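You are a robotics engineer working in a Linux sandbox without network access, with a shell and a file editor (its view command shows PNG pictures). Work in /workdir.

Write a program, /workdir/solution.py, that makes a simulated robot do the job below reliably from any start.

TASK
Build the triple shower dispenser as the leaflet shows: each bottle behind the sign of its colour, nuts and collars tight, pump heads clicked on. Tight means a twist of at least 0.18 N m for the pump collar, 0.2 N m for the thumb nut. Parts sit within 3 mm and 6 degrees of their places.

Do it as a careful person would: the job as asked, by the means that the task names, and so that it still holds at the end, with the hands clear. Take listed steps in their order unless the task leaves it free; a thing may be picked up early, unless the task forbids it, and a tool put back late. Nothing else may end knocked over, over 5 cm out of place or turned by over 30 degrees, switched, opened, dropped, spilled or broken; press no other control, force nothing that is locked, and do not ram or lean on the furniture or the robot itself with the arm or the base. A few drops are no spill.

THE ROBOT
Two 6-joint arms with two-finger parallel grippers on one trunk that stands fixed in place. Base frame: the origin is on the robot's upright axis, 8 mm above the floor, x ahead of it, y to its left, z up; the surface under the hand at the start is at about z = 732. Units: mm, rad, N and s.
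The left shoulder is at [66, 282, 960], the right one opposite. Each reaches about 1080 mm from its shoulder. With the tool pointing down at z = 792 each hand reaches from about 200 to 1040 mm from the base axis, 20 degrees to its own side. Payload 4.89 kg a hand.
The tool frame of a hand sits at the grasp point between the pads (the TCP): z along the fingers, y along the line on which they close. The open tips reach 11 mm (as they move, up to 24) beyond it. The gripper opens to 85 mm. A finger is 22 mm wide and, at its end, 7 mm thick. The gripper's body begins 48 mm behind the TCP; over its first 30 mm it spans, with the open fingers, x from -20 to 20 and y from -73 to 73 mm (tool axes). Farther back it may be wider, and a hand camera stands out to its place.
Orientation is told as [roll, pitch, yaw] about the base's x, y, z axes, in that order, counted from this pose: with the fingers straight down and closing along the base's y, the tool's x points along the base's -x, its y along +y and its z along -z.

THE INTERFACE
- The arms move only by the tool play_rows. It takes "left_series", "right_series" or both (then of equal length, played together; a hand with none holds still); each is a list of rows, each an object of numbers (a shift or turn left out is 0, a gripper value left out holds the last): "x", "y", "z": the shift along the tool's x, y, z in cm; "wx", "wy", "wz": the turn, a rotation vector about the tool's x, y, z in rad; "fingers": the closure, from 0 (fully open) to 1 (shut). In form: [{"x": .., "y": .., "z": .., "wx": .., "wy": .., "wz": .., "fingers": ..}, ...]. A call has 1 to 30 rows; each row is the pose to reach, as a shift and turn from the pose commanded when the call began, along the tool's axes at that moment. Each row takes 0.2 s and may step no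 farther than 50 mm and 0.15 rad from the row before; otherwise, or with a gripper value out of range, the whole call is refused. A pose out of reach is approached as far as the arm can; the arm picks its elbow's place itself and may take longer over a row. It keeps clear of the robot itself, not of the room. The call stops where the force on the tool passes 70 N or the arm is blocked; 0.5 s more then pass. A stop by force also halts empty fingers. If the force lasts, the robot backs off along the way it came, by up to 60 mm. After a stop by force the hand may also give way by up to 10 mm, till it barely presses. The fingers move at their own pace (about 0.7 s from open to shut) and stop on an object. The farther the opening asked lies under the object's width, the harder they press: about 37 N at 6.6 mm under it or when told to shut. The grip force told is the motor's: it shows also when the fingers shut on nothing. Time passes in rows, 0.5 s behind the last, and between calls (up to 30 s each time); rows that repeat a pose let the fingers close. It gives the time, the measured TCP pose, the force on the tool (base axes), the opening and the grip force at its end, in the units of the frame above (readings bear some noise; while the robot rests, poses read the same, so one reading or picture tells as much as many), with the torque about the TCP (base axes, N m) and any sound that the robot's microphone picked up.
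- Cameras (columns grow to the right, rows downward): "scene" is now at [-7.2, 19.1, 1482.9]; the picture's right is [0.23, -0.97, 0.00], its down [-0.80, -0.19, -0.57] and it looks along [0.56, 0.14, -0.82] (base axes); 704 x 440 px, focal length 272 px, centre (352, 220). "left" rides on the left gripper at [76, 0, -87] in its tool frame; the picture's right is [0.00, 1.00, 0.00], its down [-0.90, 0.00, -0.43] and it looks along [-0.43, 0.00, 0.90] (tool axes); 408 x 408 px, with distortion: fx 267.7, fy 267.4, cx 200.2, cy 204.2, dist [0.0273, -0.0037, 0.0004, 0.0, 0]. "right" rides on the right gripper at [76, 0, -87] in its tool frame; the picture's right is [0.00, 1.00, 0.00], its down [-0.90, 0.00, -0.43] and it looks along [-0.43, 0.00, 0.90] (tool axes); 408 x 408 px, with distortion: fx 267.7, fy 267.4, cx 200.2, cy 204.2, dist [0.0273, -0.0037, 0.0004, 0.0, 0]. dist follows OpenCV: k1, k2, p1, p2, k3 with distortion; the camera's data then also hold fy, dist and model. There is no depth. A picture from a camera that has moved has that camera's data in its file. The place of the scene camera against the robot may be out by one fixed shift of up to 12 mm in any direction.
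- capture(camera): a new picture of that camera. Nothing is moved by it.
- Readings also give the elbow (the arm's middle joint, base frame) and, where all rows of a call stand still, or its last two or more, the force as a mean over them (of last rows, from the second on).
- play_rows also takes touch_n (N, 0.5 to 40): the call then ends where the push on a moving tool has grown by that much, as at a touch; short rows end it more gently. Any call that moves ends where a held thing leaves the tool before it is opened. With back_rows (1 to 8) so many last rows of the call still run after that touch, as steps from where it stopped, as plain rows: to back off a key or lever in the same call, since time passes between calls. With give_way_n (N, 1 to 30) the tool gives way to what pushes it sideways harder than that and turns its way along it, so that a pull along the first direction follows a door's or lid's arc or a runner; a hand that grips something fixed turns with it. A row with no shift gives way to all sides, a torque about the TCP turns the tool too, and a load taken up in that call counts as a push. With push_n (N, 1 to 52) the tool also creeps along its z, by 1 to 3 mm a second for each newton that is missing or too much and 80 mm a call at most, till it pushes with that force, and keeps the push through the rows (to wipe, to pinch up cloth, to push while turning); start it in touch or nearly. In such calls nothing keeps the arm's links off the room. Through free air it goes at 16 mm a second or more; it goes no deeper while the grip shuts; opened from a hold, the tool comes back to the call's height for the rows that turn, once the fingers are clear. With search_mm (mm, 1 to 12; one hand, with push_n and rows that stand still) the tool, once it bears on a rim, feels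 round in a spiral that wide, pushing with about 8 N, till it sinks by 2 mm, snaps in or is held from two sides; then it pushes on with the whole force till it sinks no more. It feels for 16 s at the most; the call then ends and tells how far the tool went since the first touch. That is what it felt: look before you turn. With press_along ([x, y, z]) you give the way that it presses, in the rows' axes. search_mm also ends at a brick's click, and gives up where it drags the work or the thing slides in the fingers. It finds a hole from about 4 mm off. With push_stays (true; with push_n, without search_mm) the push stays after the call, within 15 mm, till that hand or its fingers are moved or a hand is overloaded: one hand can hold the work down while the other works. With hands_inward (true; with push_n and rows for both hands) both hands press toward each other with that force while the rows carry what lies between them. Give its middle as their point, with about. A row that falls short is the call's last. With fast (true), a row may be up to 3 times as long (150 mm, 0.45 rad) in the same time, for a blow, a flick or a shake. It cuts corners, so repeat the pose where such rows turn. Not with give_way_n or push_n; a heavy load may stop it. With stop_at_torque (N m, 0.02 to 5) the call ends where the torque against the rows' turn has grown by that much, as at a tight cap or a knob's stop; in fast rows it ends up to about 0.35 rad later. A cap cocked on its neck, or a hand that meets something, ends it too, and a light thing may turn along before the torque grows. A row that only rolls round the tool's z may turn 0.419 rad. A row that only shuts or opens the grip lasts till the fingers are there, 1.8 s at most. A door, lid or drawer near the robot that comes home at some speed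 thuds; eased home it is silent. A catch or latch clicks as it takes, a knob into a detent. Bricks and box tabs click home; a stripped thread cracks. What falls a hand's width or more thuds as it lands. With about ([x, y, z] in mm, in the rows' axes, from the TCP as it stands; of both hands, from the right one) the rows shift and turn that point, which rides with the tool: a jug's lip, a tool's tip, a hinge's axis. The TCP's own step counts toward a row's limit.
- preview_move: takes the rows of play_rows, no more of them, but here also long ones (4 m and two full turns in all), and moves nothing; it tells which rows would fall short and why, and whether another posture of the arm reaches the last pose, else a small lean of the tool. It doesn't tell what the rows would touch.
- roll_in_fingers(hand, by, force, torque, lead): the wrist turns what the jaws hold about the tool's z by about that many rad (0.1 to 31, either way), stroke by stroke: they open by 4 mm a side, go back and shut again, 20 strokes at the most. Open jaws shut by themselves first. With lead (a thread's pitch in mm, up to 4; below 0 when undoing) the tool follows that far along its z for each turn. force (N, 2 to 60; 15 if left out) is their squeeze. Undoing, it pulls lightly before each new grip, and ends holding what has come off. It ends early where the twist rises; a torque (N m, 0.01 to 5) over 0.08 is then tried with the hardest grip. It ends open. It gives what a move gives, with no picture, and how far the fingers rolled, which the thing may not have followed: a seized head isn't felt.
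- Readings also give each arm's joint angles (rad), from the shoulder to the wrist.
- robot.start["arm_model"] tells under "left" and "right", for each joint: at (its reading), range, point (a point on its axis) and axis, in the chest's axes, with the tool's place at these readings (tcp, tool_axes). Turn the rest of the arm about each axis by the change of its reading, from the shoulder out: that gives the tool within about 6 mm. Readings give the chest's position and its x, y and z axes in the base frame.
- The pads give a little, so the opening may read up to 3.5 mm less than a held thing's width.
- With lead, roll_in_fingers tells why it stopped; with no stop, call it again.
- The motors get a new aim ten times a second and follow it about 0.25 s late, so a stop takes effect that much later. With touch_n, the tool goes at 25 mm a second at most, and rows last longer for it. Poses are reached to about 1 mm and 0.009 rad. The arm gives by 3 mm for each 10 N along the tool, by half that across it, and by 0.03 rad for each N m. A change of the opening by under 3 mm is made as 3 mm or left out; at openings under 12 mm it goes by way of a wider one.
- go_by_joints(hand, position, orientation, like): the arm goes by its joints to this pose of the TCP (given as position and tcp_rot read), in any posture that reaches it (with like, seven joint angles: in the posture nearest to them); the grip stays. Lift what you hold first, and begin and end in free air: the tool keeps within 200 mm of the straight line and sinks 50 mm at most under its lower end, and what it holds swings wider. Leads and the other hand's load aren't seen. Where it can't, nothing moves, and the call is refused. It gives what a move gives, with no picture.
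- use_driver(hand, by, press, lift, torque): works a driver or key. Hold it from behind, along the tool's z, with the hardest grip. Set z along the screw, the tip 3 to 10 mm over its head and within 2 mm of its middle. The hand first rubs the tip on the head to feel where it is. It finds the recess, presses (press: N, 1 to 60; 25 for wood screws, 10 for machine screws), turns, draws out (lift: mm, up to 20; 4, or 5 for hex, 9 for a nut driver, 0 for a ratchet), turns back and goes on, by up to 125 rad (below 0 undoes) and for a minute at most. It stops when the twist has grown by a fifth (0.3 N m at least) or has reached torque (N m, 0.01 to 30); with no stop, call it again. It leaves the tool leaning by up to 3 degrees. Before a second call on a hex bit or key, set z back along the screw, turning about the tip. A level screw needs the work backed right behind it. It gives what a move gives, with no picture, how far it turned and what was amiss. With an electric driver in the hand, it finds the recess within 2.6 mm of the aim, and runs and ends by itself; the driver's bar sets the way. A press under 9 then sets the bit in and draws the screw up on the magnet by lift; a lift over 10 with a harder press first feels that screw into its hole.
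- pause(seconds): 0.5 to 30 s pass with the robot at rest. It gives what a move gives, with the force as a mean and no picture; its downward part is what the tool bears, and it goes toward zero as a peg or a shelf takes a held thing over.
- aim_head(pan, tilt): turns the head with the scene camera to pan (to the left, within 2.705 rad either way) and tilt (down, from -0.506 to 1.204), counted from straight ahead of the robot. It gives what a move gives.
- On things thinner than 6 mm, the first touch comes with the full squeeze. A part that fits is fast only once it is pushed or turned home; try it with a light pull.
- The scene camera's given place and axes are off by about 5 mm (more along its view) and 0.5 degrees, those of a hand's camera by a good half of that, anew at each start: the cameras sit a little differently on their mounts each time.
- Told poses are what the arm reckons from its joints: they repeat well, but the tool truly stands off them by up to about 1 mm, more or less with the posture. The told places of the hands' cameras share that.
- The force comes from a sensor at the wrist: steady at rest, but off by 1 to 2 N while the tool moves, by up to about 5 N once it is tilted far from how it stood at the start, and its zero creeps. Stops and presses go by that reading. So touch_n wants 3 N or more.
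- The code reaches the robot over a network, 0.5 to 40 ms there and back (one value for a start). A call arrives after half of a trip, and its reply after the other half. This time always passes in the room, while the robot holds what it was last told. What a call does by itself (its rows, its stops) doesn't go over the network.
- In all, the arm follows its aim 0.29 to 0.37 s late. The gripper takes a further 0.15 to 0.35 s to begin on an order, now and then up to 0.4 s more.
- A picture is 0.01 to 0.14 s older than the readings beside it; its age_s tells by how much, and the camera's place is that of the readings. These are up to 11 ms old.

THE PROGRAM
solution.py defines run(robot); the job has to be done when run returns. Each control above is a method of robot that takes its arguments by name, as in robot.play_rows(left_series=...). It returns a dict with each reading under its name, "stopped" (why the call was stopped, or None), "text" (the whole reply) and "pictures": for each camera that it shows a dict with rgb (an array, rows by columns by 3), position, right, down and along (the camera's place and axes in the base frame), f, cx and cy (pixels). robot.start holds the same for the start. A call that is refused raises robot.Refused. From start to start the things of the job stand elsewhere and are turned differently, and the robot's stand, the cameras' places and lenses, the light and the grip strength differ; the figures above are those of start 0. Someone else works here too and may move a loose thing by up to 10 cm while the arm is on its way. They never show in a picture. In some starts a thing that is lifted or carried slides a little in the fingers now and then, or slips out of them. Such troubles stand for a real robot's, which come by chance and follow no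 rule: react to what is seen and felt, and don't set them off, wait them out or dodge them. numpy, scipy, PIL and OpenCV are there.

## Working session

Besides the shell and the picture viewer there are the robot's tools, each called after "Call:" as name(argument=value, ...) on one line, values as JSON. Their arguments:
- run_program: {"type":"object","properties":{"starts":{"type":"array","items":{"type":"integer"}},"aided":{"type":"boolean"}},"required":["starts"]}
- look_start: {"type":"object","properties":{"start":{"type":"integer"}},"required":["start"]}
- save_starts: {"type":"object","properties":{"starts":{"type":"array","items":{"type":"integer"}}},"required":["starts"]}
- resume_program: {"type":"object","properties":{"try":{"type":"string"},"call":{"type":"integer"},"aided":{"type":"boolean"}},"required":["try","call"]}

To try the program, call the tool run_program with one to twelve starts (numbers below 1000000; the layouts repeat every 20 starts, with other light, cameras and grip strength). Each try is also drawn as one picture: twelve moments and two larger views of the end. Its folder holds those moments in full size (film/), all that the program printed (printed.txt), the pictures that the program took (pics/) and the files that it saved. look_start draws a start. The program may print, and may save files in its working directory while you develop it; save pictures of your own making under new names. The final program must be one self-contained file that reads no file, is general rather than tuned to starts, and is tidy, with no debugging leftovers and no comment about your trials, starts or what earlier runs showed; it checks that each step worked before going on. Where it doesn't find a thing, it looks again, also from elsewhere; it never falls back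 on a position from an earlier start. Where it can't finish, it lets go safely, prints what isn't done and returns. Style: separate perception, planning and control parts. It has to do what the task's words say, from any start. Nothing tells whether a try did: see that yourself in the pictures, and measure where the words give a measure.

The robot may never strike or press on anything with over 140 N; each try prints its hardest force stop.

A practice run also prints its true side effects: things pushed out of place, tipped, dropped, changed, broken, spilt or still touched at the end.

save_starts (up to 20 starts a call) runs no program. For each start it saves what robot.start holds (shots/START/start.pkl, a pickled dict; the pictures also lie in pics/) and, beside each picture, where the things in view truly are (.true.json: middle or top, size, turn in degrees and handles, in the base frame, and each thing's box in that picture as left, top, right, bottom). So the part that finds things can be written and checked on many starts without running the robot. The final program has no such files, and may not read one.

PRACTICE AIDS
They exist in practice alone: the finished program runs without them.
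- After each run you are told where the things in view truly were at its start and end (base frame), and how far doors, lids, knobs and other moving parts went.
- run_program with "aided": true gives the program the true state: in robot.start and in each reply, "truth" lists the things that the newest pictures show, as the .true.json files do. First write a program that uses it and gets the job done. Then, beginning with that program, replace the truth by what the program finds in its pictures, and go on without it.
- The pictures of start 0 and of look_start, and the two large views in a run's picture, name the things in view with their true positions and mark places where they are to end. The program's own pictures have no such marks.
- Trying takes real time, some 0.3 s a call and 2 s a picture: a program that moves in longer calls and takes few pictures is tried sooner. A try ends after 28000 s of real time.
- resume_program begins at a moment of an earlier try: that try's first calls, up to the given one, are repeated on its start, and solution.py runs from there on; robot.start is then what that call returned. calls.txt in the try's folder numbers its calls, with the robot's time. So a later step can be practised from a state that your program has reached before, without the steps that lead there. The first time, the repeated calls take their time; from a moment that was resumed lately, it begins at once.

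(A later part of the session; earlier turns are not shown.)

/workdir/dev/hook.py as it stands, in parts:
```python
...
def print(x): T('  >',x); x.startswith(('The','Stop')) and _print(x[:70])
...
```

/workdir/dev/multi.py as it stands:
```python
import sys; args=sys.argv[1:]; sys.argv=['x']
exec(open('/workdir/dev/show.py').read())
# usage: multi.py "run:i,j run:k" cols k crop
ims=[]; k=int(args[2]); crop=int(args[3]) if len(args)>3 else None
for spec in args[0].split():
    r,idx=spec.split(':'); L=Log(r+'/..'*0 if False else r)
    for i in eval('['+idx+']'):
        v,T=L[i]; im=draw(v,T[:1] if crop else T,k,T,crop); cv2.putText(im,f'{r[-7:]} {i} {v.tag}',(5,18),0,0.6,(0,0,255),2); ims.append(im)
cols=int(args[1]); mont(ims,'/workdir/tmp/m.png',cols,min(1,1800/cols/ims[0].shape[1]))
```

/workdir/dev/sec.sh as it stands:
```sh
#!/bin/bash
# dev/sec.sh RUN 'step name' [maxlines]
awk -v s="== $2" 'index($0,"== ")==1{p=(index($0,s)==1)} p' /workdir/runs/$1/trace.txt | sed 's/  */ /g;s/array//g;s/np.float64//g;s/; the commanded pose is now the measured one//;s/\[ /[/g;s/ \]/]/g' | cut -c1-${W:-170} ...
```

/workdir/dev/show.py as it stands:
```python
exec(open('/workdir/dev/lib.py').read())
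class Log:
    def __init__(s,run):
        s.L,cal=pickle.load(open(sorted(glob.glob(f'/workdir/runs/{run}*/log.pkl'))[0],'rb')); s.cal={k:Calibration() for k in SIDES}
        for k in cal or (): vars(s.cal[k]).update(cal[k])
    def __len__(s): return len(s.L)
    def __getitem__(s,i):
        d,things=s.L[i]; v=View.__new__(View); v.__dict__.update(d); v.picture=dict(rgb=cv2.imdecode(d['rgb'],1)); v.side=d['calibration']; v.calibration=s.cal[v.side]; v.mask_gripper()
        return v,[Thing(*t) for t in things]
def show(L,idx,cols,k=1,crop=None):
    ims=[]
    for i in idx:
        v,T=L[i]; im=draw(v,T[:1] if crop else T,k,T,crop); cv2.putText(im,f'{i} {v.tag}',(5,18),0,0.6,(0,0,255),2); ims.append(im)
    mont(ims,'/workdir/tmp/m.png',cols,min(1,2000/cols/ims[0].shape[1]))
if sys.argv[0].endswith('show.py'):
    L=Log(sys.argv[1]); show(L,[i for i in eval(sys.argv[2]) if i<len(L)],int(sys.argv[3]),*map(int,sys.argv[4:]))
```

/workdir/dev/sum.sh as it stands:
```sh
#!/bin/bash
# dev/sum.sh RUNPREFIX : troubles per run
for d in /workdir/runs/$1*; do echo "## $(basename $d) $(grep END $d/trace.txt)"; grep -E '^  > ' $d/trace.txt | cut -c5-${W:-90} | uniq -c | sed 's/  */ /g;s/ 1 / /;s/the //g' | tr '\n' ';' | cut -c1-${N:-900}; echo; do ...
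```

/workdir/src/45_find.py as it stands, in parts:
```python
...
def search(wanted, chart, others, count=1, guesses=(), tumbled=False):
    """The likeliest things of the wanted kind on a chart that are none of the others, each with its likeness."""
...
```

Call:
run_program(starts=[120,121,122,123,145,129,130,131,132])

```text
start 120: the program ran to its end; ended at 2850 s after 1325 calls; force stops 0; side effects: none; picture: runs/030_start120/film.png
truly, at the start (base frame, mm): dispenser stand middle [545.0, 126.0, 792.0], turned 162.0 degrees; drip tray middle [338.0, 440.0, 742.0], turned -88.0 degrees; square bottle middle [610.0, 404.0, 789.0], turned -111.0 degrees; shampoo sign middle [481.0, 322.0, 752.0], turned -69.0 degrees; pump insert middle [594.0, -42.0, 805.0], turned -105.0 degrees; square bottle middle [580.0, 483.0, 789.0], turned -97.0 degrees; conditioner sign middle [434.0, 444.0, 752.0], turned -69.0 degrees; pump insert middle [581.0, -93.0, 805.0], turned -105.0 degrees; square bottle middle [606.0, 275.0, 789.0], turned -100.0 degrees; body wash sign middle [458.0, 383.0, 752.0], turned -69.0 degrees; pump insert middle [567.0, -145.0, 805.0], turned -105.0 degrees; locking bar middle [320.0, 138.0, 750.0], turned -97.0 degrees; pump collar middle [395.0, -4.0, 740.0], turned 82.0 degrees; pump head middle [410.0, -170.0, 754.0], turned -104.0 degrees; pump collar middle [492.0, -81.0, 740.0], turned 50.0 degrees; pump head middle [397.0, -226.0, 754.0], turned -104.0 degrees
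truly, at the end (base frame, mm): dispenser stand middle [573.0, 110.0, 792.0], turned 164.0 degrees; drip tray middle [579.0, 135.0, 752.0], turned -16.0 degrees; square bottle middle [626.0, 62.0, 799.0], turned -106.0 degrees; shampoo sign middle [651.0, 150.0, 755.0], turned 164.0 degrees; pump insert middle [503.0, 96.0, 824.0], turned -94.0 degrees; square bottle middle [564.0, 79.0, 799.0], turned -106.0 degrees; conditioner sign middle [589.0, 168.0, 755.0], turned 164.0 degrees; pump insert middle [564.0, 78.0, 824.0], turned -92.0 degrees; square bottle middle [503.0, 96.0, 799.0], turned -106.0 degrees; body wash sign middle [528.0, 186.0, 755.0], turned 164.0 degrees; pump insert middle [626.0, 61.0, 824.0], turned -89.0 degrees; locking bar middle [565.0, 79.0, 834.0], turned -16.0 degrees; pump collar middle [503.0, 96.0, 852.0], turned -135.0 degrees; pump head middle [411.0, -171.0, 754.0], turned -103.0 degrees; pump collar middle [564.0, 79.0, 852.0], turned 177.0 degrees; pump head middle [634.0, 80.0, 890.0], turned 153.0 degrees
Stopped, as the left head could not be put in place. Not done: left he

start 121: the program ran to its end; ended at 1765 s after 819 calls; force stops 0; side effects: none; picture: runs/030_start121/film.png
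truly, at the start (base frame, mm): dispenser stand middle [487.0, 96.0, 810.0], turned 173.0 degrees; drip tray middle [292.0, 391.0, 759.0], turned 101.0 degrees; square bottle middle [618.0, 271.0, 807.0], turned -109.0 degrees; shampoo sign middle [417.0, 290.0, 769.0], turned -93.0 degrees; pump insert middle [572.0, -155.0, 824.0], turned -106.0 degrees; square bottle middle [617.0, 432.0, 807.0], turned -76.0 degrees; conditioner sign middle [424.0, 424.0, 769.0], turned -93.0 degrees; pump insert middle [557.0, -207.0, 824.0], turned -106.0 degrees; square bottle middle [515.0, 273.0, 807.0], turned -92.0 degrees; body wash sign middle [420.0, 357.0, 769.0], turned -93.0 degrees; pump insert middle [541.0, -259.0, 824.0], turned -106.0 degrees; locking bar middle [281.0, 23.0, 766.0], turned -96.0 degrees; pump collar middle [475.0, -52.0, 757.0], turned -100.0 degrees; pump head middle [362.0, -221.0, 771.0], turned -100.0 degrees; pump collar middle [465.0, -192.0, 757.0], turned 96.0 degrees; pump head middle [352.0, -274.0, 771.0], turned -100.0 degrees
truly, at the end (base frame, mm): dispenser stand middle [486.0, 98.0, 810.0], turned 174.0 degrees; drip tray middle [488.0, 123.0, 769.0], turned 174.0 degrees; square bottle middle [548.0, 58.0, 817.0], turned -96.0 degrees; shampoo sign middle [557.0, 151.0, 773.0], turned 174.0 degrees; pump insert middle [418.0, 72.0, 843.0], turned -75.0 degrees; square bottle middle [483.0, 65.0, 817.0], turned -96.0 degrees; conditioner sign middle [492.0, 158.0, 773.0], turned 174.0 degrees; pump insert middle [483.0, 65.0, 843.0], turned -79.0 degrees; square bottle middle [418.0, 72.0, 817.0], turned -96.0 degrees; body wash sign middle [427.0, 166.0, 773.0], turned 174.0 degrees; pump insert middle [548.0, 58.0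, 843.0], turned -64.0 degrees; locking bar middle [483.0, 64.0, 853.0], turned -6.0 degrees; pump collar middle [418.0, 72.0, 872.0], turned 14.0 degrees; pump head middle [485.0, 86.0, 908.0], turned 174.0 degrees; pump collar middle [483.0, 65.0, 872.0], turned -133.0 degrees; pump head middle [550.0, 78.0, 908.0], turned 175.0 degrees
The dispenser is built.

start 122: the program ran to its end; ended at 1908 s after 894 calls; force stops 0; side effects: none; picture: runs/030_start122/film.png
truly, at the start (base frame, mm): dispenser stand middle [806.0, 96.0, 795.0], turned 179.0 degrees; drip tray middle [936.0, 341.0, 745.0], turned -84.0 degrees; square bottle middle [805.0, 389.0, 792.0], turned -96.0 degrees; shampoo sign middle [708.0, 259.0, 754.0], turned -102.0 degrees; pump insert middle [928.0, -119.0, 808.0], turned -85.0 degrees; square bottle middle [758.0, 521.0, 792.0], turned -111.0 degrees; conditioner sign middle [735.0, 386.0, 754.0], turned -102.0 degrees; pump insert middle [932.0, -171.0, 808.0], turned -85.0 degrees; square bottle middle [822.0, 271.0, 792.0], turned -93.0 degrees; body wash sign middle [722.0, 322.0, 754.0], turned -102.0 degrees; pump insert middle [936.0, -224.0, 808.0], turned -85.0 degrees; locking bar middle [604.0, 105.0, 752.0], turned -84.0 degrees; pump collar middle [818.0, -28.0, 743.0], turned 92.0 degrees; pump head middle [694.0, -97.0, 756.0], turned -101.0 degrees; pump collar middle [863.0, -185.0, 743.0], turned 81.0 degrees; pump head middle [684.0, -153.0, 756.0], turned -101.0 degrees
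truly, at the end (base frame, mm): dispenser stand middle [774.0, 116.0, 795.0], turned -178.0 degrees; drip tray middle [772.0, 141.0, 754.0], turned -178.0 degrees; square bottle middle [839.0, 86.0, 801.0], turned -88.0 degrees; shampoo sign middle [834.0, 178.0, 758.0], turned -178.0 degrees; pump insert middle [839.0, 86.0, 826.0], turned -72.0 degrees; square bottle middle [775.0, 84.0, 801.0], turned -177.0 degrees; conditioner sign middle [771.0, 175.0, 758.0], turned -177.0 degrees; pump insert middle [712.0, 81.0, 826.0], turned -57.0 degrees; square bottle middle [713.0, 81.0, 801.0], turned -88.0 degrees; body wash sign middle [708.0, 172.0, 758.0], turned -178.0 degrees; pump insert middle [775.0, 83.0, 826.0], turned -56.0 degrees; locking bar middle [775.0, 83.0, 836.0], turned 2.0 degrees; pump collar middle [713.0, 81.0, 854.0], turned 44.0 degrees; pump head middle [838.0, 106.0, 890.0], turned -178.0 degrees; pump collar middle [775.0, 84.0, 854.0], turned 45.0 degrees; pump head middle [712.0, 101.0, 890.0], turned -179.0 degrees
The dispenser is built.

start 123: the program ran to its end; ended at 1769 s after 844 calls; force stops 0; side effects: none; picture: runs/030_start123/film.png
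truly, at the start (base frame, mm): dispenser stand middle [552.0, 89.0, 799.0], turned -79.0 degrees; drip tray middle [487.0, 350.0, 750.0], turned -86.0 degrees; square bottle middle [615.0, 410.0, 796.0], turned 109.0 degrees; shampoo sign middle [361.0, 325.0, 760.0], turned -114.0 degrees; pump insert middle [663.0, -145.0, 812.0], turned -88.0 degrees; square bottle middle [668.0, 505.0, 796.0], turned -95.0 degrees; conditioner sign middle [413.0, 442.0, 760.0], turned -114.0 degrees; pump insert middle [665.0, -196.0, 812.0], turned -88.0 degrees; square bottle middle [599.0, 320.0, 796.0], turned -73.0 degrees; body wash sign middle [387.0, 384.0, 760.0], turned -114.0 degrees; pump insert middle [666.0, -248.0, 812.0], turned -88.0 degrees; locking bar middle [351.0, 140.0, 757.0], turned -82.0 degrees; pump collar middle [585.0, -149.0, 749.0], turned 78.0 degrees; pump head middle [420.0, -131.0, 762.0], turned -91.0 degrees; pump collar middle [565.0, -220.0, 749.0], turned -83.0 degrees; pump head middle [419.0, -188.0, 762.0], turned -91.0 degrees
truly, at the end (base frame, mm): dispenser stand middle [552.0, 89.0, 799.0], turned -79.0 degrees; drip tray middle [529.0, 84.0, 760.0], turned 101.0 degrees; square bottle middle [573.0, 156.0, 806.0], turned 101.0 degrees; shampoo sign middle [484.0, 139.0, 763.0], turned -79.0 degrees; pump insert middle [596.0, 35.0, 830.0], turned -97.0 degrees; square bottle middle [584.0, 95.0, 806.0], turned -170.0 degrees; conditioner sign middle [495.0, 78.0, 763.0], turned -78.0 degrees; pump insert middle [572.0, 156.0, 830.0], turned -49.0 degrees; square bottle middle [596.0, 35.0, 806.0], turned -169.0 degrees; body wash sign middle [507.0, 17.0, 763.0], turned -79.0 degrees; pump insert middle [584.0, 96.0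, 830.0], turned -53.0 degrees; locking bar middle [584.0, 95.0, 840.0], turned -79.0 degrees; pump collar middle [573.0, 156.0, 858.0], turned 137.0 degrees; pump head middle [577.0, 32.0, 892.0], turned -81.0 degrees; pump collar middle [584.0, 95.0, 858.0], turned -6.0 degrees; pump head middle [553.0, 152.0, 893.0], turned -78.0 degrees
The dispenser is built.

start 145: the program ran to its end; ended at 2826 s after 1263 calls; force stops 0; side effects: none; picture: runs/030_start145/film.png
truly, at the start (base frame, mm): dispenser stand middle [533.0, -72.0, 805.0], turned -5.0 degrees; drip tray middle [455.0, 164.0, 749.0], turned 93.0 degrees; square bottle middle [627.0, 297.0, 802.0], turned -123.0 degrees; pump insert middle [638.0, -231.0, 820.0], turned -92.0 degrees; square bottle middle [535.0, 429.0, 802.0], turned -85.0 degrees; conditioner sign middle [306.0, 379.0, 760.0], turned -61.0 degrees; pump insert middle [636.0, -290.0, 820.0], turned -92.0 degrees; square bottle middle [591.0, 98.0, 802.0], turned -101.0 degrees; pump insert middle [635.0, -349.0, 820.0], turned -92.0 degrees; locking bar middle [330.0, 15.0, 754.0], turned -97.0 degrees; pump collar middle [552.0, -255.0, 747.0], turned 108.0 degrees; pump head middle [459.0, -159.0, 751.0], turned -85.0 degrees; pump collar middle [516.0, -196.0, 747.0], turned 89.0 degrees; pump head middle [390.0, -282.0, 754.0], turned -90.0 degrees; pump collar middle [471.0, -396.0, 747.0], turned 101.0 degrees; pump head middle [390.0, -333.0, 754.0], turned -90.0 degrees
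truly, at the end (base frame, mm): dispenser stand middle [533.0, -71.0, 805.0], turned -6.0 degrees; drip tray middle [531.0, -98.0, 760.0], turned 174.0 degrees; square bottle middle [467.0, -26.0, 812.0], turned 174.0 degrees; shampoo sign middle [456.0, -130.0, 764.0], turned -6.0 degrees; pump insert middle [537.0, -34.0, 840.0], turned -66.0 degrees; square bottle middle [537.0, -34.0, 812.0], turned -95.0 degrees; conditioner sign middle [527.0, -137.0, 764.0], turned -6.0 degrees; pump insert middle [608.0, -42.0, 840.0], turned -65.0 degrees; square bottle middle [608.0, -41.0, 812.0], turned -96.0 degrees; body wash sign middle [597.0, -144.0, 764.0], turned -6.0 degrees; pump insert middle [468.0, -27.0, 840.0], turned -81.0 degrees; locking bar middle [538.0, -34.0, 852.0], turned 175.0 degrees; pump collar middle [537.0, -34.0, 872.0], turned 8.0 degrees; pump head middle [465.0, -49.0, 914.0], turned -6.0 degrees; pump collar middle [467.0, -26.0, 872.0], turned -14.0 degrees; pump collar middle [608.0, -41.0, 872.0], turned 18.0 degrees
The dispenser is built.

start 129: the program ran to its end; ended at 1732 s after 822 calls; force stops 0; side effects: none; picture: runs/030_start129/film.png
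truly, at the start (base frame, mm): dispenser stand middle [774.0, 83.0, 806.0], turned 94.0 degrees; drip tray middle [925.0, 160.0, 757.0], turned 91.0 degrees; square bottle middle [827.0, 415.0, 803.0], turned -108.0 degrees; shampoo sign middle [740.0, 379.0, 766.0], turned -98.0 degrees; pump insert middle [858.0, -128.0, 819.0], turned -77.0 degrees; square bottle middle [954.0, 397.0, 803.0], turned -94.0 degrees; conditioner sign middle [758.0, 505.0, 766.0], turned -98.0 degrees; pump insert middle [870.0, -179.0, 819.0], turned -77.0 degrees; square bottle middle [815.0, 299.0, 803.0], turned -110.0 degrees; body wash sign middle [749.0, 442.0, 766.0], turned -98.0 degrees; pump insert middle [881.0, -229.0, 819.0], turned -77.0 degrees; locking bar middle [605.0, 158.0, 765.0], turned -91.0 degrees; pump collar middle [783.0, -124.0, 756.0], turned 94.0 degrees; pump head middle [692.0, -161.0, 769.0], turned -97.0 degrees; pump collar middle [788.0, -188.0, 756.0], turned 85.0 degrees; pump head middle [674.0, -218.0, 769.0], turned -142.0 degrees
truly, at the end (base frame, mm): dispenser stand middle [773.0, 84.0, 806.0], turned 94.0 degrees; drip tray middle [797.0, 86.0, 766.0], turned -86.0 degrees; square bottle middle [746.0, 21.0, 812.0], turned -176.0 degrees; shampoo sign middle [836.0, 26.0, 770.0], turned 94.0 degrees; square bottle middle [741.0, 83.0, 812.0], turned -86.0 degrees; conditioner sign middle [831.0, 88.0, 770.0], turned 94.0 degrees; pump insert middle [746.0, 21.0, 837.0], turned -70.0 degrees; square bottle middle [737.0, 143.0, 812.0], turned -85.0 degrees; body wash sign middle [826.0, 150.0, 770.0], turned 94.0 degrees; pump insert middle [741.0, 83.0, 837.0], turned -41.0 degrees; locking bar middle [741.0, 82.0, 847.0],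 turned -86.0 degrees; pump collar middle [746.0, 21.0, 864.0], turned -149.0 degrees; pump head middle [756.0, 144.0, 899.0], turned 94.0 degrees; pump collar middle [741.0, 83.0, 864.0], turned -138.0 degrees; pump head middle [761.0, 84.0, 900.0], turned 94.0 degrees; pump collar middle [737.0, 143.0, 864.0], turned -134.0 degrees
The dispenser is built.

start 130: the program ran to its end; ended at 1798 s after 785 calls; force stops 0; side effects: none; picture: runs/030_start130/film.png
truly, at the start (base frame, mm): dispenser stand middle [538.0, 69.0, 794.0], turned 76.0 degrees; drip tray middle [471.0, 344.0, 743.0], turned -84.0 degrees; square bottle middle [663.0, 327.0, 791.0], turned -88.0 degrees; shampoo sign middle [323.0, 269.0, 753.0], turned -116.0 degrees; pump insert middle [644.0, -154.0, 808.0], turned -105.0 degrees; square bottle middle [602.0, 425.0, 791.0], turned -77.0 degrees; conditioner sign middle [382.0, 387.0, 753.0], turned -116.0 degrees; pump insert middle [631.0, -206.0, 808.0], turned -105.0 degrees; square bottle middle [572.0, 300.0, 791.0], turned -97.0 degrees; body wash sign middle [353.0, 328.0, 753.0], turned -116.0 degrees; pump insert middle [617.0, -257.0, 808.0], turned -105.0 degrees; locking bar middle [363.0, 49.0, 749.0], turned -75.0 degrees; pump collar middle [469.0, -128.0, 742.0], turned 96.0 degrees; pump head middle [446.0, -196.0, 756.0], turned 17.0 degrees; pump collar middle [535.0, -172.0, 742.0], turned 96.0 degrees; pump head middle [442.0, -257.0, 756.0], turned -73.0 degrees
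truly, at the end (base frame, mm): dispenser stand middle [536.0, 70.0, 794.0], turned 76.0 degrees; drip tray middle [562.0, 63.0, 753.0], turned 76.0 degrees; square bottle middle [489.0, 15.0, 801.0], turned -103.0 degrees; shampoo sign middle [580.0, -6.0, 757.0], turned 76.0 degrees; pump insert middle [489.0, 15.0, 826.0], turned -42.0 degrees; square bottle middle [504.0, 78.0, 801.0], turned -104.0 degrees; conditioner sign middle [595.0, 56.0, 757.0], turned 76.0 degrees; pump insert middle [520.0, 140.0, 826.0], turned -74.0 degrees; square bottle middle [520.0, 139.0, 801.0], turned -103.0 degrees; body wash sign middle [610.0, 117.0, 757.0], turned 76.0 degrees; pump insert middle [504.0, 78.0, 826.0], turned -73.0 degrees; locking bar middle [505.0, 77.0, 836.0], turned -103.0 degrees; pump collar middle [489.0, 15.0, 855.0], turned 169.0 degrees; pump head middle [540.0, 135.0, 891.0], turned 77.0 degrees; pump collar middle [520.0, 139.0, 855.0], turned -170.0 degrees; pump head middle [509.0, 10.0, 891.0], turned 77.0 degrees
The dispenser is built.

start 131: the program ran to its end; ended at 1685 s after 783 calls; force stops 0; side effects: none; picture: runs/030_start131/film.png
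truly, at the start (base frame, mm): dispenser stand middle [682.0, 50.0, 808.0], turned -102.0 degrees; drip tray middle [802.0, 548.0, 755.0], turned 12.0 degrees; square bottle middle [600.0, 292.0, 805.0], turned -89.0 degrees; shampoo sign middle [461.0, 304.0, 765.0], turned -112.0 degrees; pump insert middle [663.0, -193.0, 823.0], turned -96.0 degrees; square bottle middle [718.0, 383.0, 805.0], turned -59.0 degrees; conditioner sign middle [514.0, 433.0, 765.0], turned -112.0 degrees; pump insert middle [657.0, -249.0, 823.0], turned -96.0 degrees; square bottle middle [740.0, 281.0, 805.0], turned -120.0 degrees; body wash sign middle [488.0, 368.0, 765.0], turned -112.0 degrees; pump insert middle [652.0, -305.0, 823.0], turned -96.0 degrees; locking bar middle [432.0, 67.0, 761.0], turned -91.0 degrees; pump collar middle [592.0, -141.0, 754.0], turned 80.0 degrees; pump head middle [518.0, -67.0, 766.0], turned 166.0 degrees; pump collar middle [588.0, -198.0, 754.0], turned 81.0 degrees; pump head middle [492.0, -150.0, 766.0], turned -104.0 degrees
truly, at the end (base frame, mm): dispenser stand middle [681.0, 50.0, 808.0], turned -102.0 degrees; drip tray middle [655.0, 56.0, 765.0], turned -102.0 degrees; square bottle middle [730.0, 108.0, 816.0], turned -102.0 degrees; shampoo sign middle [634.0, 129.0, 769.0], turned -103.0 degrees; pump insert middle [716.0, 43.0, 842.0], turned -65.0 degrees; square bottle middle [716.0, 43.0, 816.0], turned -102.0 degrees; conditioner sign middle [619.0, 63.0, 769.0], turned -103.0 degrees; pump insert middle [731.0, 108.0, 842.0], turned -74.0 degrees; square bottle middle [702.0, -23.0, 816.0], turned -102.0 degrees; body wash sign middle [605.0, -2.0, 769.0], turned -103.0 degrees; pump insert middle [702.0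, -23.0, 842.0], turned -72.0 degrees; locking bar middle [716.0, 42.0, 853.0], turned -102.0 degrees; pump collar middle [716.0, 43.0, 873.0], turned -123.0 degrees; pump head middle [681.0, -19.0, 911.0], turned -102.0 degrees; pump collar middle [730.0, 108.0, 873.0], turned -151.0 degrees; pump head middle [695.0, 47.0, 911.0], turned -101.0 degrees
The dispenser is built.

start 132: the program ran to its end; ended at 1829 s after 781 calls; force stops 0; side effects: none; picture: runs/030_start132/film.png
truly, at the start (base frame, mm): dispenser stand middle [555.0, 169.0, 808.0], turned -89.0 degrees; drip tray middle [454.0, 650.0, 752.0], turned -167.0 degrees; square bottle middle [574.0, 476.0, 804.0], turned -90.0 degrees; shampoo sign middle [457.0, 405.0, 763.0], turned -85.0 degrees; pump insert middle [634.0, -81.0, 822.0], turned -74.0 degrees; square bottle middle [577.0, 572.0, 804.0], turned -89.0 degrees; conditioner sign middle [444.0, 548.0, 763.0], turned -85.0 degrees; pump insert middle [649.0, -137.0, 822.0], turned -74.0 degrees; square bottle middle [552.0, 393.0, 804.0], turned -83.0 degrees; body wash sign middle [451.0, 477.0, 763.0], turned -85.0 degrees; pump insert middle [665.0, -193.0, 822.0], turned -74.0 degrees; locking bar middle [364.0, 172.0, 759.0], turned -106.0 degrees; pump collar middle [544.0, -34.0, 751.0], turned 90.0 degrees; pump head middle [422.0, -55.0, 765.0], turned -87.0 degrees; pump collar middle [516.0, -108.0, 751.0], turned 113.0 degrees; pump head middle [422.0, -103.0, 765.0], turned -170.0 degrees
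truly, at the end (base frame, mm): dispenser stand middle [555.0, 169.0, 808.0], turned -89.0 degrees; drip tray middle [527.0, 169.0, 763.0], turned 91.0 degrees; square bottle middle [590.0, 239.0, 815.0], turned -88.0 degrees; shampoo sign middle [488.0, 238.0, 767.0], turned -89.0 degrees; pump insert middle [592.0, 100.0, 842.0], turned -59.0 degrees; square bottle middle [591.0, 170.0, 815.0], turned -89.0 degrees; conditioner sign middle [489.0, 168.0, 767.0], turned -89.0 degrees; pump insert middle [591.0, 169.0, 842.0], turned -59.0 degrees; square bottle middle [592.0, 99.0, 815.0], turned -90.0 degrees; body wash sign middle [490.0, 98.0, 767.0], turned -89.0 degrees; pump insert middle [590.0, 239.0, 842.0], turned -43.0 degrees; locking bar middle [591.0, 169.0, 853.0], turned -89.0 degrees; pump collar middle [592.0, 99.0, 874.0], turned -31.0 degrees; pump head middle [570.0, 99.0, 913.0], turned -89.0 degrees; pump collar middle [590.0, 239.0, 874.0], turned -3.0 degrees; pump head middle [569.0, 168.0, 913.0], turned -88.0 degrees
The dispenser is built.
```

```bash
cd /workdir; dev/sum.sh 030; W=150 dev/sec.sh 030_start120 'left head' 60
```

```text
## 030_start120 END t 2850 real 3317 calls 1327
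 left head: head does not sit right; 2 left head: head does not come free; left head: stand is not where it was; left head: head was not found; 5 left head: stand is not where it was; left head: head does not go in; left head: head slipped out of fingers; Stopped, as left head could not be put in place. Not done: left head, middle head,;

## 030_start121 END t 1765 real 2030 calls 821
 bar: bar slipped out of fingers; The dispenser is built.;

## 030_start122 END t 1908 real 2149 calls 896
 blue sign: blue sign slipped out of fingers; The dispenser is built.;

## 030_start123 END t 1769 real 2003 calls 846
 green bottle: green bottle slipped out of fingers; right insert: insert lies otherwise than it seemed; The dispenser is built.;

## 030_start129 END t 1732 real 1981 calls 824
 left nut: fingers did not close on nut; The dispenser is built.;

## 030_start130 END t 1798 real 2085 calls 787
 The dispenser is built.;

## 030_start131 END t 1685 real 2001 calls 785
 The dispenser is built.;

## 030_start132 END t 1829 real 2145 calls 783
 The dispenser is built.;

## 030_start145 END t 2826 real 3615 calls 1265
 3 left head: head did not click; middle head: head does not go in; The dispenser is built.;

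== left head view 126 call 674 t 1561 real 1823
 pick right at [415.9 -230.4 8.2] up 0 cost 0.0 tilt 0 lift 30 
 sight [-0.1 -0.1 1.6] [0. 0. 0.2] like 0.88 0.90
 held 22.6/22.7 t1590.7
 hold 0.91 [0.1 -0. -0.1] [0. 0.7 0.3] 
 hold 0.56 [3.1 -0.2 -2.] [-0.2 -5.3 1.6] SLID 
 stand 0.73 [0.3 -0.2 0.] [0. 0. -0.]
 lower True [-0.4 0.2 9.] [-0. 0. 0.2] [0. 1.5 -2.2]
 push (12,) {} [0.3 -0.3 -1.8] [0.3 -0.3 -0.] [-0.7 1.6 13.1]
 push (20,) {} [0. 0.4 -0.3] [0. -0.1 -0.] [0.3 -0.2 20.4]
 push (28,) {} [0.3 0.3 -2.2] [0.2 -0. 0.1] [-2. 0.2 26.4]
 ~ t1613.5 | heard snap open 22.2 [595.7 74.9 907.5] [-1.3 -0.1 35.9]
 push (38,) {} [0.3 1. -5.2] [0.1 -0.4 -0.] [-1.3 -0.1 35.9]
 stand 0.71 [-0.2 0.1 0.] [0. 0. 0.]
 verify 0.83 [0.7 0.2 0.3] [0. 0. -7.5]
 !! the head does not sit right in verify [view 132 call 714]
 > left head: the head does not sit right
 stand 0.76 [0. 0. 0.] [0. 0. -0.]
 search head [('0.84', ([596.3, 75.9, 143.6]), 0)]
 pick left at [596.3 75.9 143.6] up 0 cost 0.0 tilt 0 lift 30 
 sight [0.2 0.1 0.] [0. 0. -0.1] like 0.84 0.88
 held 22.6/22.7 t1692.7
 !! the head does not come free in lift [view 140 call 752]
 > left head: the head does not come free
 stand 0.78 [2.5 -1. 0.] [0. 0. 0.4]
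 search head [('0.83', ([598.5, 74.8, 143.8]), 0)]
 pick left at [598.5 74.8 143.8] up 0 cost 0.0 tilt 0 lift 30 
 sight [-0.1 0.2 0.6] [0. 0. -0.] like 0.85 0.87
 held 22.6/22.7 t1762.6
 !! the head does not come free in lift [view 148 call 794]
 > left head: the head does not come free
 stand 0.75 [2.3 -3.9 0.] [0. 0. 0.2]
 search head [('0.83', ([601.6, 70.7, 144.6]), 0)]
 pick left at [601.6 70.7 144.6] up 0 cost 0.0 tilt 0 lift 30 
 sight [0.4 0. 0.] [0. 0. -0.1] like 0.84 0.86
 held 23.0/22.7 t1833.0
 hold 0.88 [-0.2 -0. 0.9] [-0.1 -0.7 -0.2] 
 hold 0.88 [-0.1 0. 1.] [0.1 -0.7 0.2] 
 !! the stand is not where it was in track_stand [view 158 call 838]
 > left head: the stand is not where it was
 hold 0.87 [-0.3 -0.2 1.] [0.2 0.7 -0.1] 
 lower False [0.3 -0.2 31.3] [0. 0.1 -0.1] [0.8 -0.6 -11.1]
 stand 0.45 [-0. -4.9 0.] [0. 0. 1.4]
 search head [('0.40', ([677.3, 129.4, 9.7]), 0)]
 search head [('0.49', ([731.1, -31.5, 20.4]), 10)]
 search head [('0.45', ([536.7, -623.2, 12.6]), 80)]
 search head []
 !! the head was not found in find [view 173 call 895]
 > left head: the head was not found
 stand 0.46 [0.8 -0.3 0.] [0. 0. -0.]
 pick right at [402.3 -285.9 8.] up 0 cost 0.0 tilt 0 lift 30 
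 sight [0. -0.2 1.7] [0. 0. -0.2] like 0.89 0.90
 held 22.6/22.7 t2035.2
 hold 0.92 [0.2 -0.2 0.4] [-0.1 0.4 0.1] 
 hold 0.86 [0. -0.4 0.4] [-0.1 -0.3 -0.1] 
 !! the stand is not where it was in track_stand [view 180 call 928]
 > left head: the stand is not where it was
 hold 0.91 [-0. -0.1 -0.] [-0.1 0.5 -0.] 
 lower True [0.4 -0.5 0.] [-0.2 0.2 0.] [0.2 1.3 -0.1]
 stand 0.46 [-0.1 0.2 0.] [0. 0. -0.]
```

```bash
cd /workdir && python3 dev/multi.py "030_start120:128,129,130,131" 4 3 90;  W=130 dev/sec.sh 030_start145 'left head' 100 | grep -v '  stand\| stand 0'
```

```text
== left head view 132 call 705 t 1665 real 1886
 search head [('0.80', ([437.8, -161.4, 25.]), 179)]
 pick right at [437.8 -161.4 25.] up 180 cost 5.5 tilt 120 lift 30 RELAY
 sight [-0.6 -0.6 0.] [0. -0. 0.4] like 0.80 0.81
 held 19.2/19.7 t1721.3
 hold 0.84 [-1. -0.2 0.] [0. 0.9 0.3] 
 lower True [0.1 0. -1.2] [0.3 -0.1 0.1] [-1.4 -3. -2.9]
 search head [('0.78', ([576. , 199.8, 10.4]), 83)]
 pick left at [576. 199.8 10.4] up 83 cost 4.25 tilt 60 lift 30 
 sight [0.3 0.3 -1.4] [0. -0. 0.1] like 0.76 0.76
 held 25.3/25.3 t1797.6
 hold 0.84 [0.3 -0.1 -0.3] [0.2 0. -0.5] 
 hold 0.80 [0.2 0.1 -0.1] [0.2 0.4 -0.4] 
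 lower True [-0.5 0. 8.9] [-0.1 -0.4 0.1] [-1.2 -0.7 -2.6]
 push (12,) {} [0.7 0.2 -2.6] [-0.2 0.5 -0.] [-1.7 -0.6 11.]
 push (20,) {} [0.1 -0.1 -0.2] [-0.1 0.4 0.1] [-1.2 0.4 20.1]
 push (28,) {} [0.2 0. -0.2] [-0.2 0.4 0.] [-1.9 0.9 27.1]
 push (38,) {} [0.5 0.3 -1.2] [-0.3 0.3 0.1] [-2.8 1.5 39.3]
 push (50,) {} [0.7 0.3 -7.1] [-0. -0. 0.1] [-2.9 1.5 40.2]
 push (12,) {} [-0.1 0.1 -1.] [-0.2 -0.1 -0.1] [-1.7 -1. 12.8]
 push (20,) {} [-0.2 -0.5 -0.2] [-0. -0.1 0.] [-1.4 0.4 19.2]
 push (28,) {} [0.3 -0.1 0.] [-0. -0.1 0.] [-3.3 1.2 28.]
 push (38,) {} [0.3 -0.1 -0.1] [-0.1 0. -0.] [-6.2 1.9 39.5]
 push (50,) {} [-0.2 -0.2 -0.8] [0.1 -0.1 0.] [-7.8 3.5 50.5]
 !! the head did not click in press [view 145 call 804]
 > left head: the head did not click
 search head [('0.70', ([467.7, -27.7, 165.]), 2)]
 search head [('0.74', ([467.7, -27.8, 165.1]), 2)]
 search head [('0.76', ([468.8, -27.6, 163.3]), 0)]
 search head [('0.76', ([467.5, -27.2, 163.7]), 4)]
 pick right at [467.7 -27.8 165.1] up 3 cost 0.0 tilt 0 lift 30 
 sight [0.1 0.2 0.5] [-0. -0. -0.1] like 0.75 0.76
 held 25.6/25.3 t2027.5
 push (12,) {} [0.4 0.4 -0.1] [0. 0. 0.] [-2.6 -2. 12.6]
 push (20,) {} [0.1 0. 0.] [0.2 -0.1 -0.] [-3. -2.3 19.]
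 push (28,) {} [-0.1 0.2 -0.2] [0.1 -0.1 -0.] [-4.2 -2.7 28.]
 push (38,) {} [0.1 0.2 0.] [0. 0. 0.] [-5.9 -3.8 37.6]
 push (50,) {} [0.3 0.8 -4.5] [0.2 -0.5 0.1] [-8.5 -3. 46.3]
 push (12,) {} [0.8 0.3 -0.5] [-0.4 0. -0.] [-2.6 -2.2 11.9]
 push (20,) {} [0. 0. -0.2] [0.1 -0. -0.] [-3.8 -3.2 18.3]
 push (28,) {} [-0.3 -0.3 -0.2] [0.1 -0.2 0.] [-3.9 -3.5 29.1]
 push (38,) {} [0.1 0. -0.1] [-0. -0.1 0.] [-5.8 -5. 38.3]
 push (50,) {} [-0.1 0.1 0.] [0.1 -0.1 0.] [-6.9 -6.1 49.3]
 !! the head did not click in press [view 161 call 896]
 > left head: the head did not click
 search head [('0.75', ([468.2, -26.9, 164.5]), 1)]
 search head [('0.79', ([468.2, -26.9, 164.6]), 1)]
 search head [('0.77', ([468.2, -27.3, 163.5]), 0)]
 search head [('0.79', ([467.5, -26.1, 166.8]), 3)]
 pick left at [468.2 -26.9 164.5] up 2 cost 0.0 tilt 0 lift 30 
 sight [-0.4 -0.2 0.] [0. -0. -0.1] like 0.84 0.83
 held 25.6/25.3 t2237.7
 push (12,) {} [0.2 -0.4 -0.1] [0. 0. 0.] [-1.7 1.9 10.8]
 push (20,) {} [0. 0.1 -0.1] [-0.1 -0.2 -0.] [-2.1 1.9 19.3]
 push (28,) {} [0. -0.1 0.] [-0.1 0. 0.] [-3.3 2.5 28.4]
 push (38,) {} [0.2 -0.2 0.] [0. -0.1 -0.] [-4.8 3.6 37.4]
 push (50,) {} [0.2 -0.5 -6.6] [-0.3 -0.3 -0.] [-5.5 2.6 44.9]
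 push (12,) {} [0.5 -0.4 -0.3] [-0. -0.1 -0.] [-2.1 1.9 12.8]
 push (20,) {} [-0.1 -0.1 -0.3] [-0.1 -0. 0.] [-3.7 3.2 21.5]
 push (28,) {} [0. -0.2 -0.1] [0. 0. 0.] [-4.4 3.6 27.6]
 push (38,) {} [0. 0.1 -0.1] [-0.1 -0.2 0.] [-5.7 4.4 38.6]
 push (50,) {} [0.1 -0.2 -0.1] [-0.1 -0.1 -0.1] [-7.2 5.4 48.8]
 !! the head did not click in press [view 177 call 988]
 > left head: the head did not click
 search head [('0.74', ([468.6, -28.7, 163.9]), 0)]
 search head [('0.76', ([468.1, -28.7, 164.]), 2)]
 search head [('0.71', ([468.3, -27.6, 163.9]), 4)]
 search head [('0.70', ([469.3, -28. , 162.4]), 1)]
 pick right at [468.6 -28.7 163.9] up 0 cost 0.0 tilt 0 lift 30 
 sight [0.4 -0. 0.] [0. 0. 0.1] like 0.74 0.74
 held 25.6/25.3 t2445.4
 push (12,) {} [0.1 0.3 -0.1] [0.1 -0.1 -0.] [-2.4 -2.3 12.3]
 push (20,) {} [-0.1 0.2 -0.1] [0.1 -0.1 0.1] [-2.5 -2.9 20.3]
 push (28,) {} [-0.1 0.2 -0.2] [-0. -0.1 -0.] [-4.1 -4. 29.8]
 push (38,) {} [0. 0.4 0.] [-0. -0.1 -0.] [-5.8 -4.5 36.4]
 push (50,) {} [0.7 0.6 -6.1] [0.3 -0.1 -0.] [-6.2 -2. 45.5]
 push (12,) {} [-0.2 -0.1 -0.3] [-0. -0.1 0.] [-0.7 -1.2 12.2]
 push (20,) {} [0.1 0.1 -0.1] [0.1 -0.1 0.] [-1.6 -1.8 19.3]
 push (28,) {} [0. 0.2 -0.1] [-0. -0.1 0.] [-3. -2.9 28.1]
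 push (38,) {} [0. 0.2 -0.1] [0.1 -0.1 -0.] [-4.3 -3.4 37.3]
 push (50,) {} [0.3 0.2 -1.5] [-0. -0.1 -0.] [-6.7 -4.9 46.9]
 verify 0.77 [1.8 0.3 1.7] [0. 0. -0.3]
```

View /workdir/tmp/m.png

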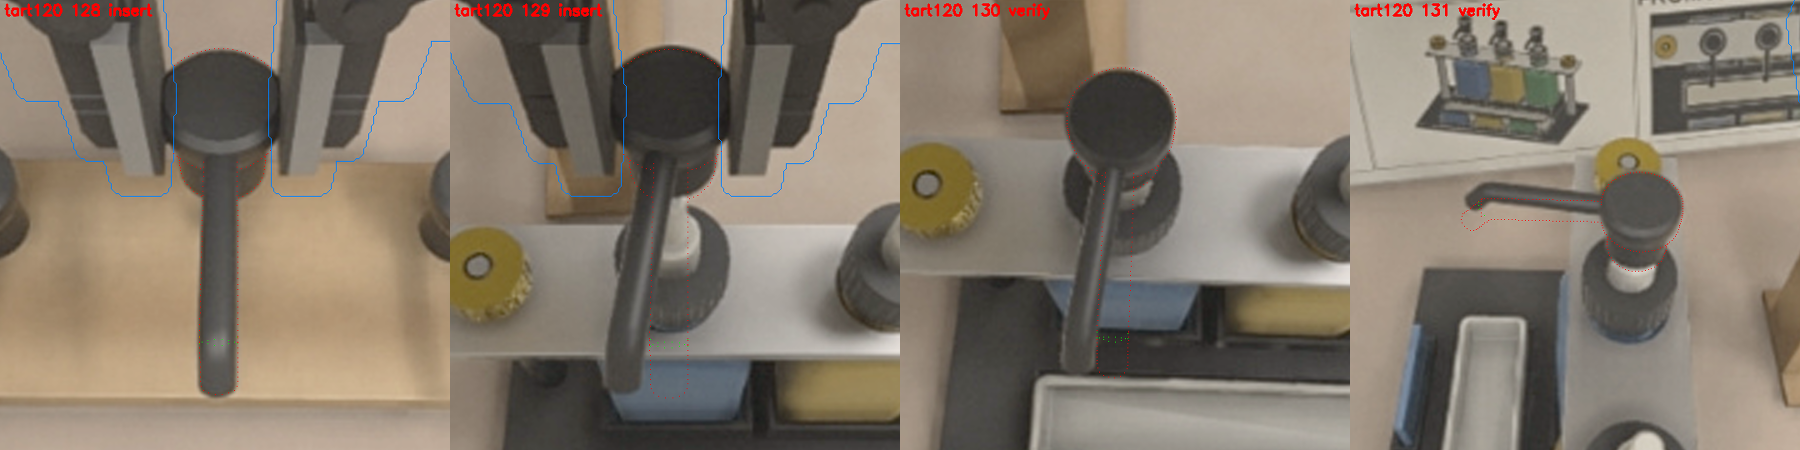

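```bash
cd /workdir && cat > dev/heads.py <<'EOF'
import glob,re,sys
for d in sorted(sum((glob.glob(f'/workdir/runs/{p}*') for p in sys.argv[1:]),[])):
    o=''; on=False
    for l in open(d+'/trace.txt'):
        if l.startswith('=='): on='head' in l; o+=' |'*on
        if not on: continue
        if 'pick' in l: o+=' T'+re.search(r'tilt (\d+)',l)[1]
        if 'lower' in l: o+=' l'+re.search(r'\[(.*?)\]',l)[1].split()[2]
        if 'push' in l: o+=' %s:%s'%(re.search(r'\((\d+)',l)[1],re.search(r'\} \[(.*?)\]',l)[1].split()[2].lstrip('-'))
        if 'snap' in l: o+=' *'
    print(d[14:],o[:230])
EOF
python3 dev/heads.py 026 028_start106 030; grep -h SLID runs/0{19,21,26,28,30}*/trace.txt | sed 's/  */ /g' | cut -c1-120; cat dev/x_head.py dev/x_prep.py dev/state.py
```

```text
026_start13  | T0 T0 T60 T75 T45 | T0 T0 T75 l0.3 T75 l-1.2 T75 l-2.1 T45 l-1.9 12:0.4 20:0.1 28:0.2 38:0.1 50:0.4 12:26. 20:16.5 28:0.1 38:0. 50:0.2 T150 l0.6 | T0 T0 l8. 12:3.2 * 20:4.9
026_start8  | T0 l9. 12:4. * 20:4.1 | T0 l9. 12:3.8 * 20:5.4 | T0 l9.1 12:4. * 20:4.9
028_start106  | T0 l9.1 12:4.1 20:1.3 * 28:4. | T0 l7.4 * 12:7.3 | T0 l8.2 12:4.8 * 20:3.8
030_start120  | T0 l9. 12:1.8 20:0.3 28:2.2 * 38:5.2 T0 T0 T0 l31.3 T0 l0. T0 l14.8 8:0.3 l-0.1 T0 l0. T0 l0.1 T0 l0.2 T45 l21. 8:0.4 l21.2 8:0.2 l21.6 8:0.2 l2.3 T0
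030_start121  | T0 l8.8 12:3.6 20:1.4 * 28:4. | T0 l7.8 12:3.6 * 20:4.6 | T0 l9.4 12:3.6 20:1.8 * 28:4.1
030_start122  | T0 l8.7 12:3.8 20:1.3 * 28:4.4 | T0 l9.4 12:3.3 20:1.5 * 28:4.2 | T0 l7.4 12:3.4 * 20:4.3
030_start123  | T0 l8.2 12:4. * 20:4.9 | T0 l8.2 12:4.1 * 20:4.2 | T0 l9.1 12:4.1 * 20:5.
030_start129  | T0 l9. 12:3.1 20:0.1 28:0.1 38:0.9 * 50:5.7 | T0 l8.9 12:3.5 20:1.5 * 28:3.9 | T0 l7. * 12:7.1
030_start130  | T0 l8.9 12:4.1 * 20:4.7 | T0 l9.3 12:3.3 20:3.9 * 28:2.1 | T0 l9. 12:3.7 20:1.4 * 28:4.2
030_start131  | T0 l9.3 12:3.5 20:1.1 * 28:4.5 | T0 l8.1 12:3.7 20:1.7 * 28:4.4 | T0 l8.2 12:3.7 20:1.4 * 28:4.3
030_start132  | T0 l8.2 12:2.1 20:1.1 28:1.2 * 38:4.1 | T0 l7.6 12:1.4 20:1.8 28:1. * 38:4.3 | T0 l8.4 12:1.6 20:1.9 28:1.3 * 38:4.4
030_start145  | T120 l-1.2 T60 l8.9 12:2.6 20:0.2 28:0.2 38:1.2 50:7.1 12:1. 20:0.2 28:0. 38:0.1 50:0.8 T0 12:0.1 20:0. 28:0.2 38:0. 50:4.5 12:0.5 20:0.2 28:0.2 38:0.1 50:0. T0 12:0.1 20:0.1 28:0. 38:0. 50:6.6 12:0.3 20:0.3 28:0.1 38:0.1 50:0.
 hold 0.87 [ 1.7 0.2 -1.5] [-0.1 0.7 -0. ] SLID true [ 1.1 0.4 -0. ]
 hold 0.84 [ 4.6 -0.5 1.1] [-0.3 -0.4 -0.1] SLID true [-0. 0.1 0.1]
 hold 0.94 [-3.1 0.7 -1.7] [ 0.2 -0.1 0.1] SLID true [-4.3 1.1 -1.9]
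 hold 0.81 [-1.6 -0. 0.5] [-0. -0.1 -0.8] SLID true [-0.5 -0.3 -0.9]
 hold 0.80 [ 0.2 -0. -1.3] [ 0.2 -5.2 -1.1] SLID true [-0.7 0.2 -6.9]
 hold 0.69 [ 5.4 -0.2 1. ] [-0. -8.3 -1.2] SLID true [-0.4 -1.5 1.4]
 hold 0.60 [-1.4 -0. 0.4] [-0.2 2.6 -0. ] SLID true [ 0.2 -0. -0.2]
 hold 0.65 [-0.5 0.4 -2.6] [-0.1 8.8 -1.3] SLID true [-0.7 -0.1 1.5]
 hold 0.80 [-2.9 -0.6 1.6] [0.9 5.3 0.5] SLID true [-1.4 -1.5 4.5]
 hold 0.63 [-0.1 0.4 -3.6] [-0.1 7. -0.8] SLID true [ 0.1 -0.1 0.1]
 hold 0.74 [2.2 0. 1.6] [ 0.1 -5.5 -0. ] SLID true [-0.8 0.1 0. ]
 hold 0.84 [0.8 0.1 3.6] [ 0. -5.8 -0.1] SLID true [0.7 0.5 4.9]
 hold 0.87 [-1.7 0.2 0.6] [0.2 1. 1.1] SLID true [ 0.1 0.3 -0.2]
 hold 0.85 [ 1.7 -0.1 -0.2] [ 0.6 -1.6 -0.8] SLID true [ 1.7 0.3 -0.4]
 hold 0.57 [ 1.1 2. -1.5] [ 1.2 -1.3 -1.2] SLID true [-9.4 2.9 11.7]
 hold 0.50 [-1. -0.9 0.6] [-0.9 2.3 -0. ] SLID true [1.5 0.6 0.5]
 hold 0.84 [-0.8 0.3 -1.5] [-0.1 0.2 0.1] SLID true [ 1. -0.8 -0.1]
 hold 0.74 [ 1.9 0.7 -0.6] [ 0.6 -3. -0.9] SLID true [ 1.3 -1.2 1.8]
 hold 0.63 [-4.9 -0.7 5.7] [-0.7 3.4 -0. ] SLID 
 hold 0.74 [-1.5 -0.2 -1.6] [-0.1 3.1 -0. ] SLID 
 hold 0.56 [ 3.1 -0.2 -2. ] [-0.2 -5.3 1.6] SLID 
 hold 0.90 [ 0. -0.3 0.1] [-0.2 1.2 5.9] SLID 
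 hold 0.83 [-1.4 -0.5 -1. ] [ -1.1 -0.8 -10.7] SLID 
 hold 0.84 [ 0.2 -0.1 0. ] [ 0.2 0.7 -0.2] SLID 
 hold 0.90 [2.1 0.2 1.5] [-0. -0.1 0. ] SLID 
 hold 0.95 [ 2.4 0.3 -0.3] [-0. -3.5 0.1] SLID 
 hold 0.88 [-1.1 -0. -0.4] [ 0. -0.4 0.3] SLID 
 hold 0.89 [-2.2 0. 0.1] [ 0. 1.4 -0.1] SLID 
 hold 0.89 [-1.2 0. 0.2] [-0. -0.4 0.2] SLID 
 hold 0.81 [0.2 0.4 1.5] [-0.2 0.1 0.4] SLID 
 hold 0.69 [-5.2 -0.7 5.4] [-0.2 3.9 0. ] SLID 
 hold 0.85 [-1.2 -0.3 0.4] [-0.3 -1. 0.5] SLID 
 hold 0.96 [ 0.4 -0.1 -0.6] [ 0. -0.1 5.5] SLID 
 hold 0.77 [ 0.1 -0.2 -0.1] [ 0.5 -0.5 4.3] SLID 
 hold 0.30 [ 5. 0.2 -2.8] [0.3 0.1 2.8] SLID 
 hold 0.62 [-1.5 1.2 0.7] [ 0.7 2.2 -0. ] SLID 
 hold 0.78 [-1.9 0.2 0.9] [ 0.3 0.9 -0.9] SLID 
 hold 0.60 [ 1. -1.2 -1.5] [-0.9 1.8 -0. ] SLID 
 hold 0.88 [-1.8 -0.1 -0.3] [-0.2 1.6 -0.4] SLID 
 hold 0.79 [-1.6 -0. -0.2] [-0. 1.8 -1.2] SLID 
 hold 0.62 [-2.2 -0.8 1.8] [-0.4 2.6 0. ] SLID 
 hold 0.67 [-2.3 -0.4 2.5] [-0.4 2.6 -0. ] SLID 
 hold 0.74 [-2.5 -0.4 3.4] [-0.3 2.4 -0. ] SLID 
 hold 0.78 [ 14.2 -0.4 -12. ] [ -0.1 -15.3 0.2] SLID 
 hold 0.78 [-3.3 0.1 -0.3] [0.1 5. 0. ] SLID 
 hold 0.68 [-0.4 -0.3 1.3] [ -0.1 -12.3 0.2] SLID 
 hold 0.82 [-4.4 0.5 8. ] [ 0.2 -3.2 -0.4] SLID 

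def report(robot,arm,seat,tag):
    t=min([t for t in robot.capture(camera=arm.side)['truth'] if 'head' in t['name']]+[dict(centre=[0,0,0],tilt=-1,foot_top_z=[0,0])],key=lambda t:length(t['centre']-seat[:3,3]))
    tq=np.array(arm.reply[arm.side+'_torque'])-D.tq0; f=arm.force
    T('      ',tag,'tcp',arm.tool[:3,3]-seat[:3,3],'lean',np.degrees(lean_and_yaw(arm.tool)[0][:2]),'contact',1000*np.array([-tq[1],tq[0]])/max(f[2],3)-24*f[:2]/max(f[2],3),'true',t['tilt'],'%.0f'%(t['foot_top_z'][0]-seat[2,3]))
def press(self, arm, step, part):
    mode=MODES[int(np.sign(step.place[0]))+1]; T('MODE',mode)
    seat = step.goal_near(self.scene, part.frame)
    if mode!='grip':
        self.withdraw(arm)
        home = plan_press(self.scene, arm, part.at(seat))
        if mode!='flat':
            top=part.at(seat).to_base(part.shape.corners.max(0)*UP)
            home=pose(top,home[:3,:3])@turn(0,mode[0])@turn(1,mode[1])
            home=home@shift(mode[2]*np.sign(home[2,0]),mode[3]*np.sign(home[2,1]),-tip_depth(0))
        self.go(arm, raised(home, HOVER)); arm.fingers(0); arm.line(raised(home, step.entry + 3))
        D.tq0=np.array(arm.reply[arm.side+'_torque']); report(arm.robot,arm,seat,'free')
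        arm.feel(-UP * (step.entry + 4))
    else: D.tq0=np.array(arm.reply[arm.side+'_torque']); arm.line(nudged(arm.aim,(0,0,0),(0.03,0.03,0),part.position))
    for force in (8, 14, 20, 26, 32, 40, 50):
        arm.push_down(force); report(arm.robot,arm,seat,force)
        if arm.heard: break
    part.frame = seat
    if mode!='grip': arm.line(raised(arm.aim, 10))
    else: arm.load=None
Builder.press=press; ATTEMPTS=1
MODES=[(0,0.1,9,0),(0.1,0.1,9,5),'grip']
def _run(robot):
    steps=leaflet_steps(); b=load_state(robot,steps,'/workdir/runs/022_start1/state.pkl')
    for s in steps[-3:]:
        s.host=steps[steps.index(s)-6]
        try: b.do(s)
        except Trouble: pass
def judge(r): pass

def _run(robot):
    b,steps=Builder(robot),leaflet_steps(); b.explore()
    for s in steps:
        if s.kind in('bottle','insert'): b.do(s)
    for a in b.arms: b.park(a)
    save_state(b,steps,'state.pkl')
def judge(r): pass

# ---- save / restore state (dev)
def save_state(b,steps,name):
    sc=b.scene
    pickle.dump(dict(things=[(t.kind,t.frame,t.scale,t.colour) for t in sc.things],fitted={steps.index(k):sc.things.index(v) for k,v in sc.fitted.items()},area=sc.area,
        arms=[(vars(a.calibration),a.told_aim) for a in b.arms]),open(name,'wb')); _print('state',name,'call',D.calls)
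def load_state(robot,steps,name):
    d=pickle.load(open(name,'rb')); b=Builder(robot); b.scene=sc=Scene([Thing(*t) for t in d['things']]); sc.area=d['area']
    sc.fitted={steps[k]:sc.things[v] for k,v in d['fitted'].items()}
    for a,(c,aim) in zip(b.arms,d['arms']): vars(a.calibration).update(c); a.told_aim=aim
    D.b=b; return b
```

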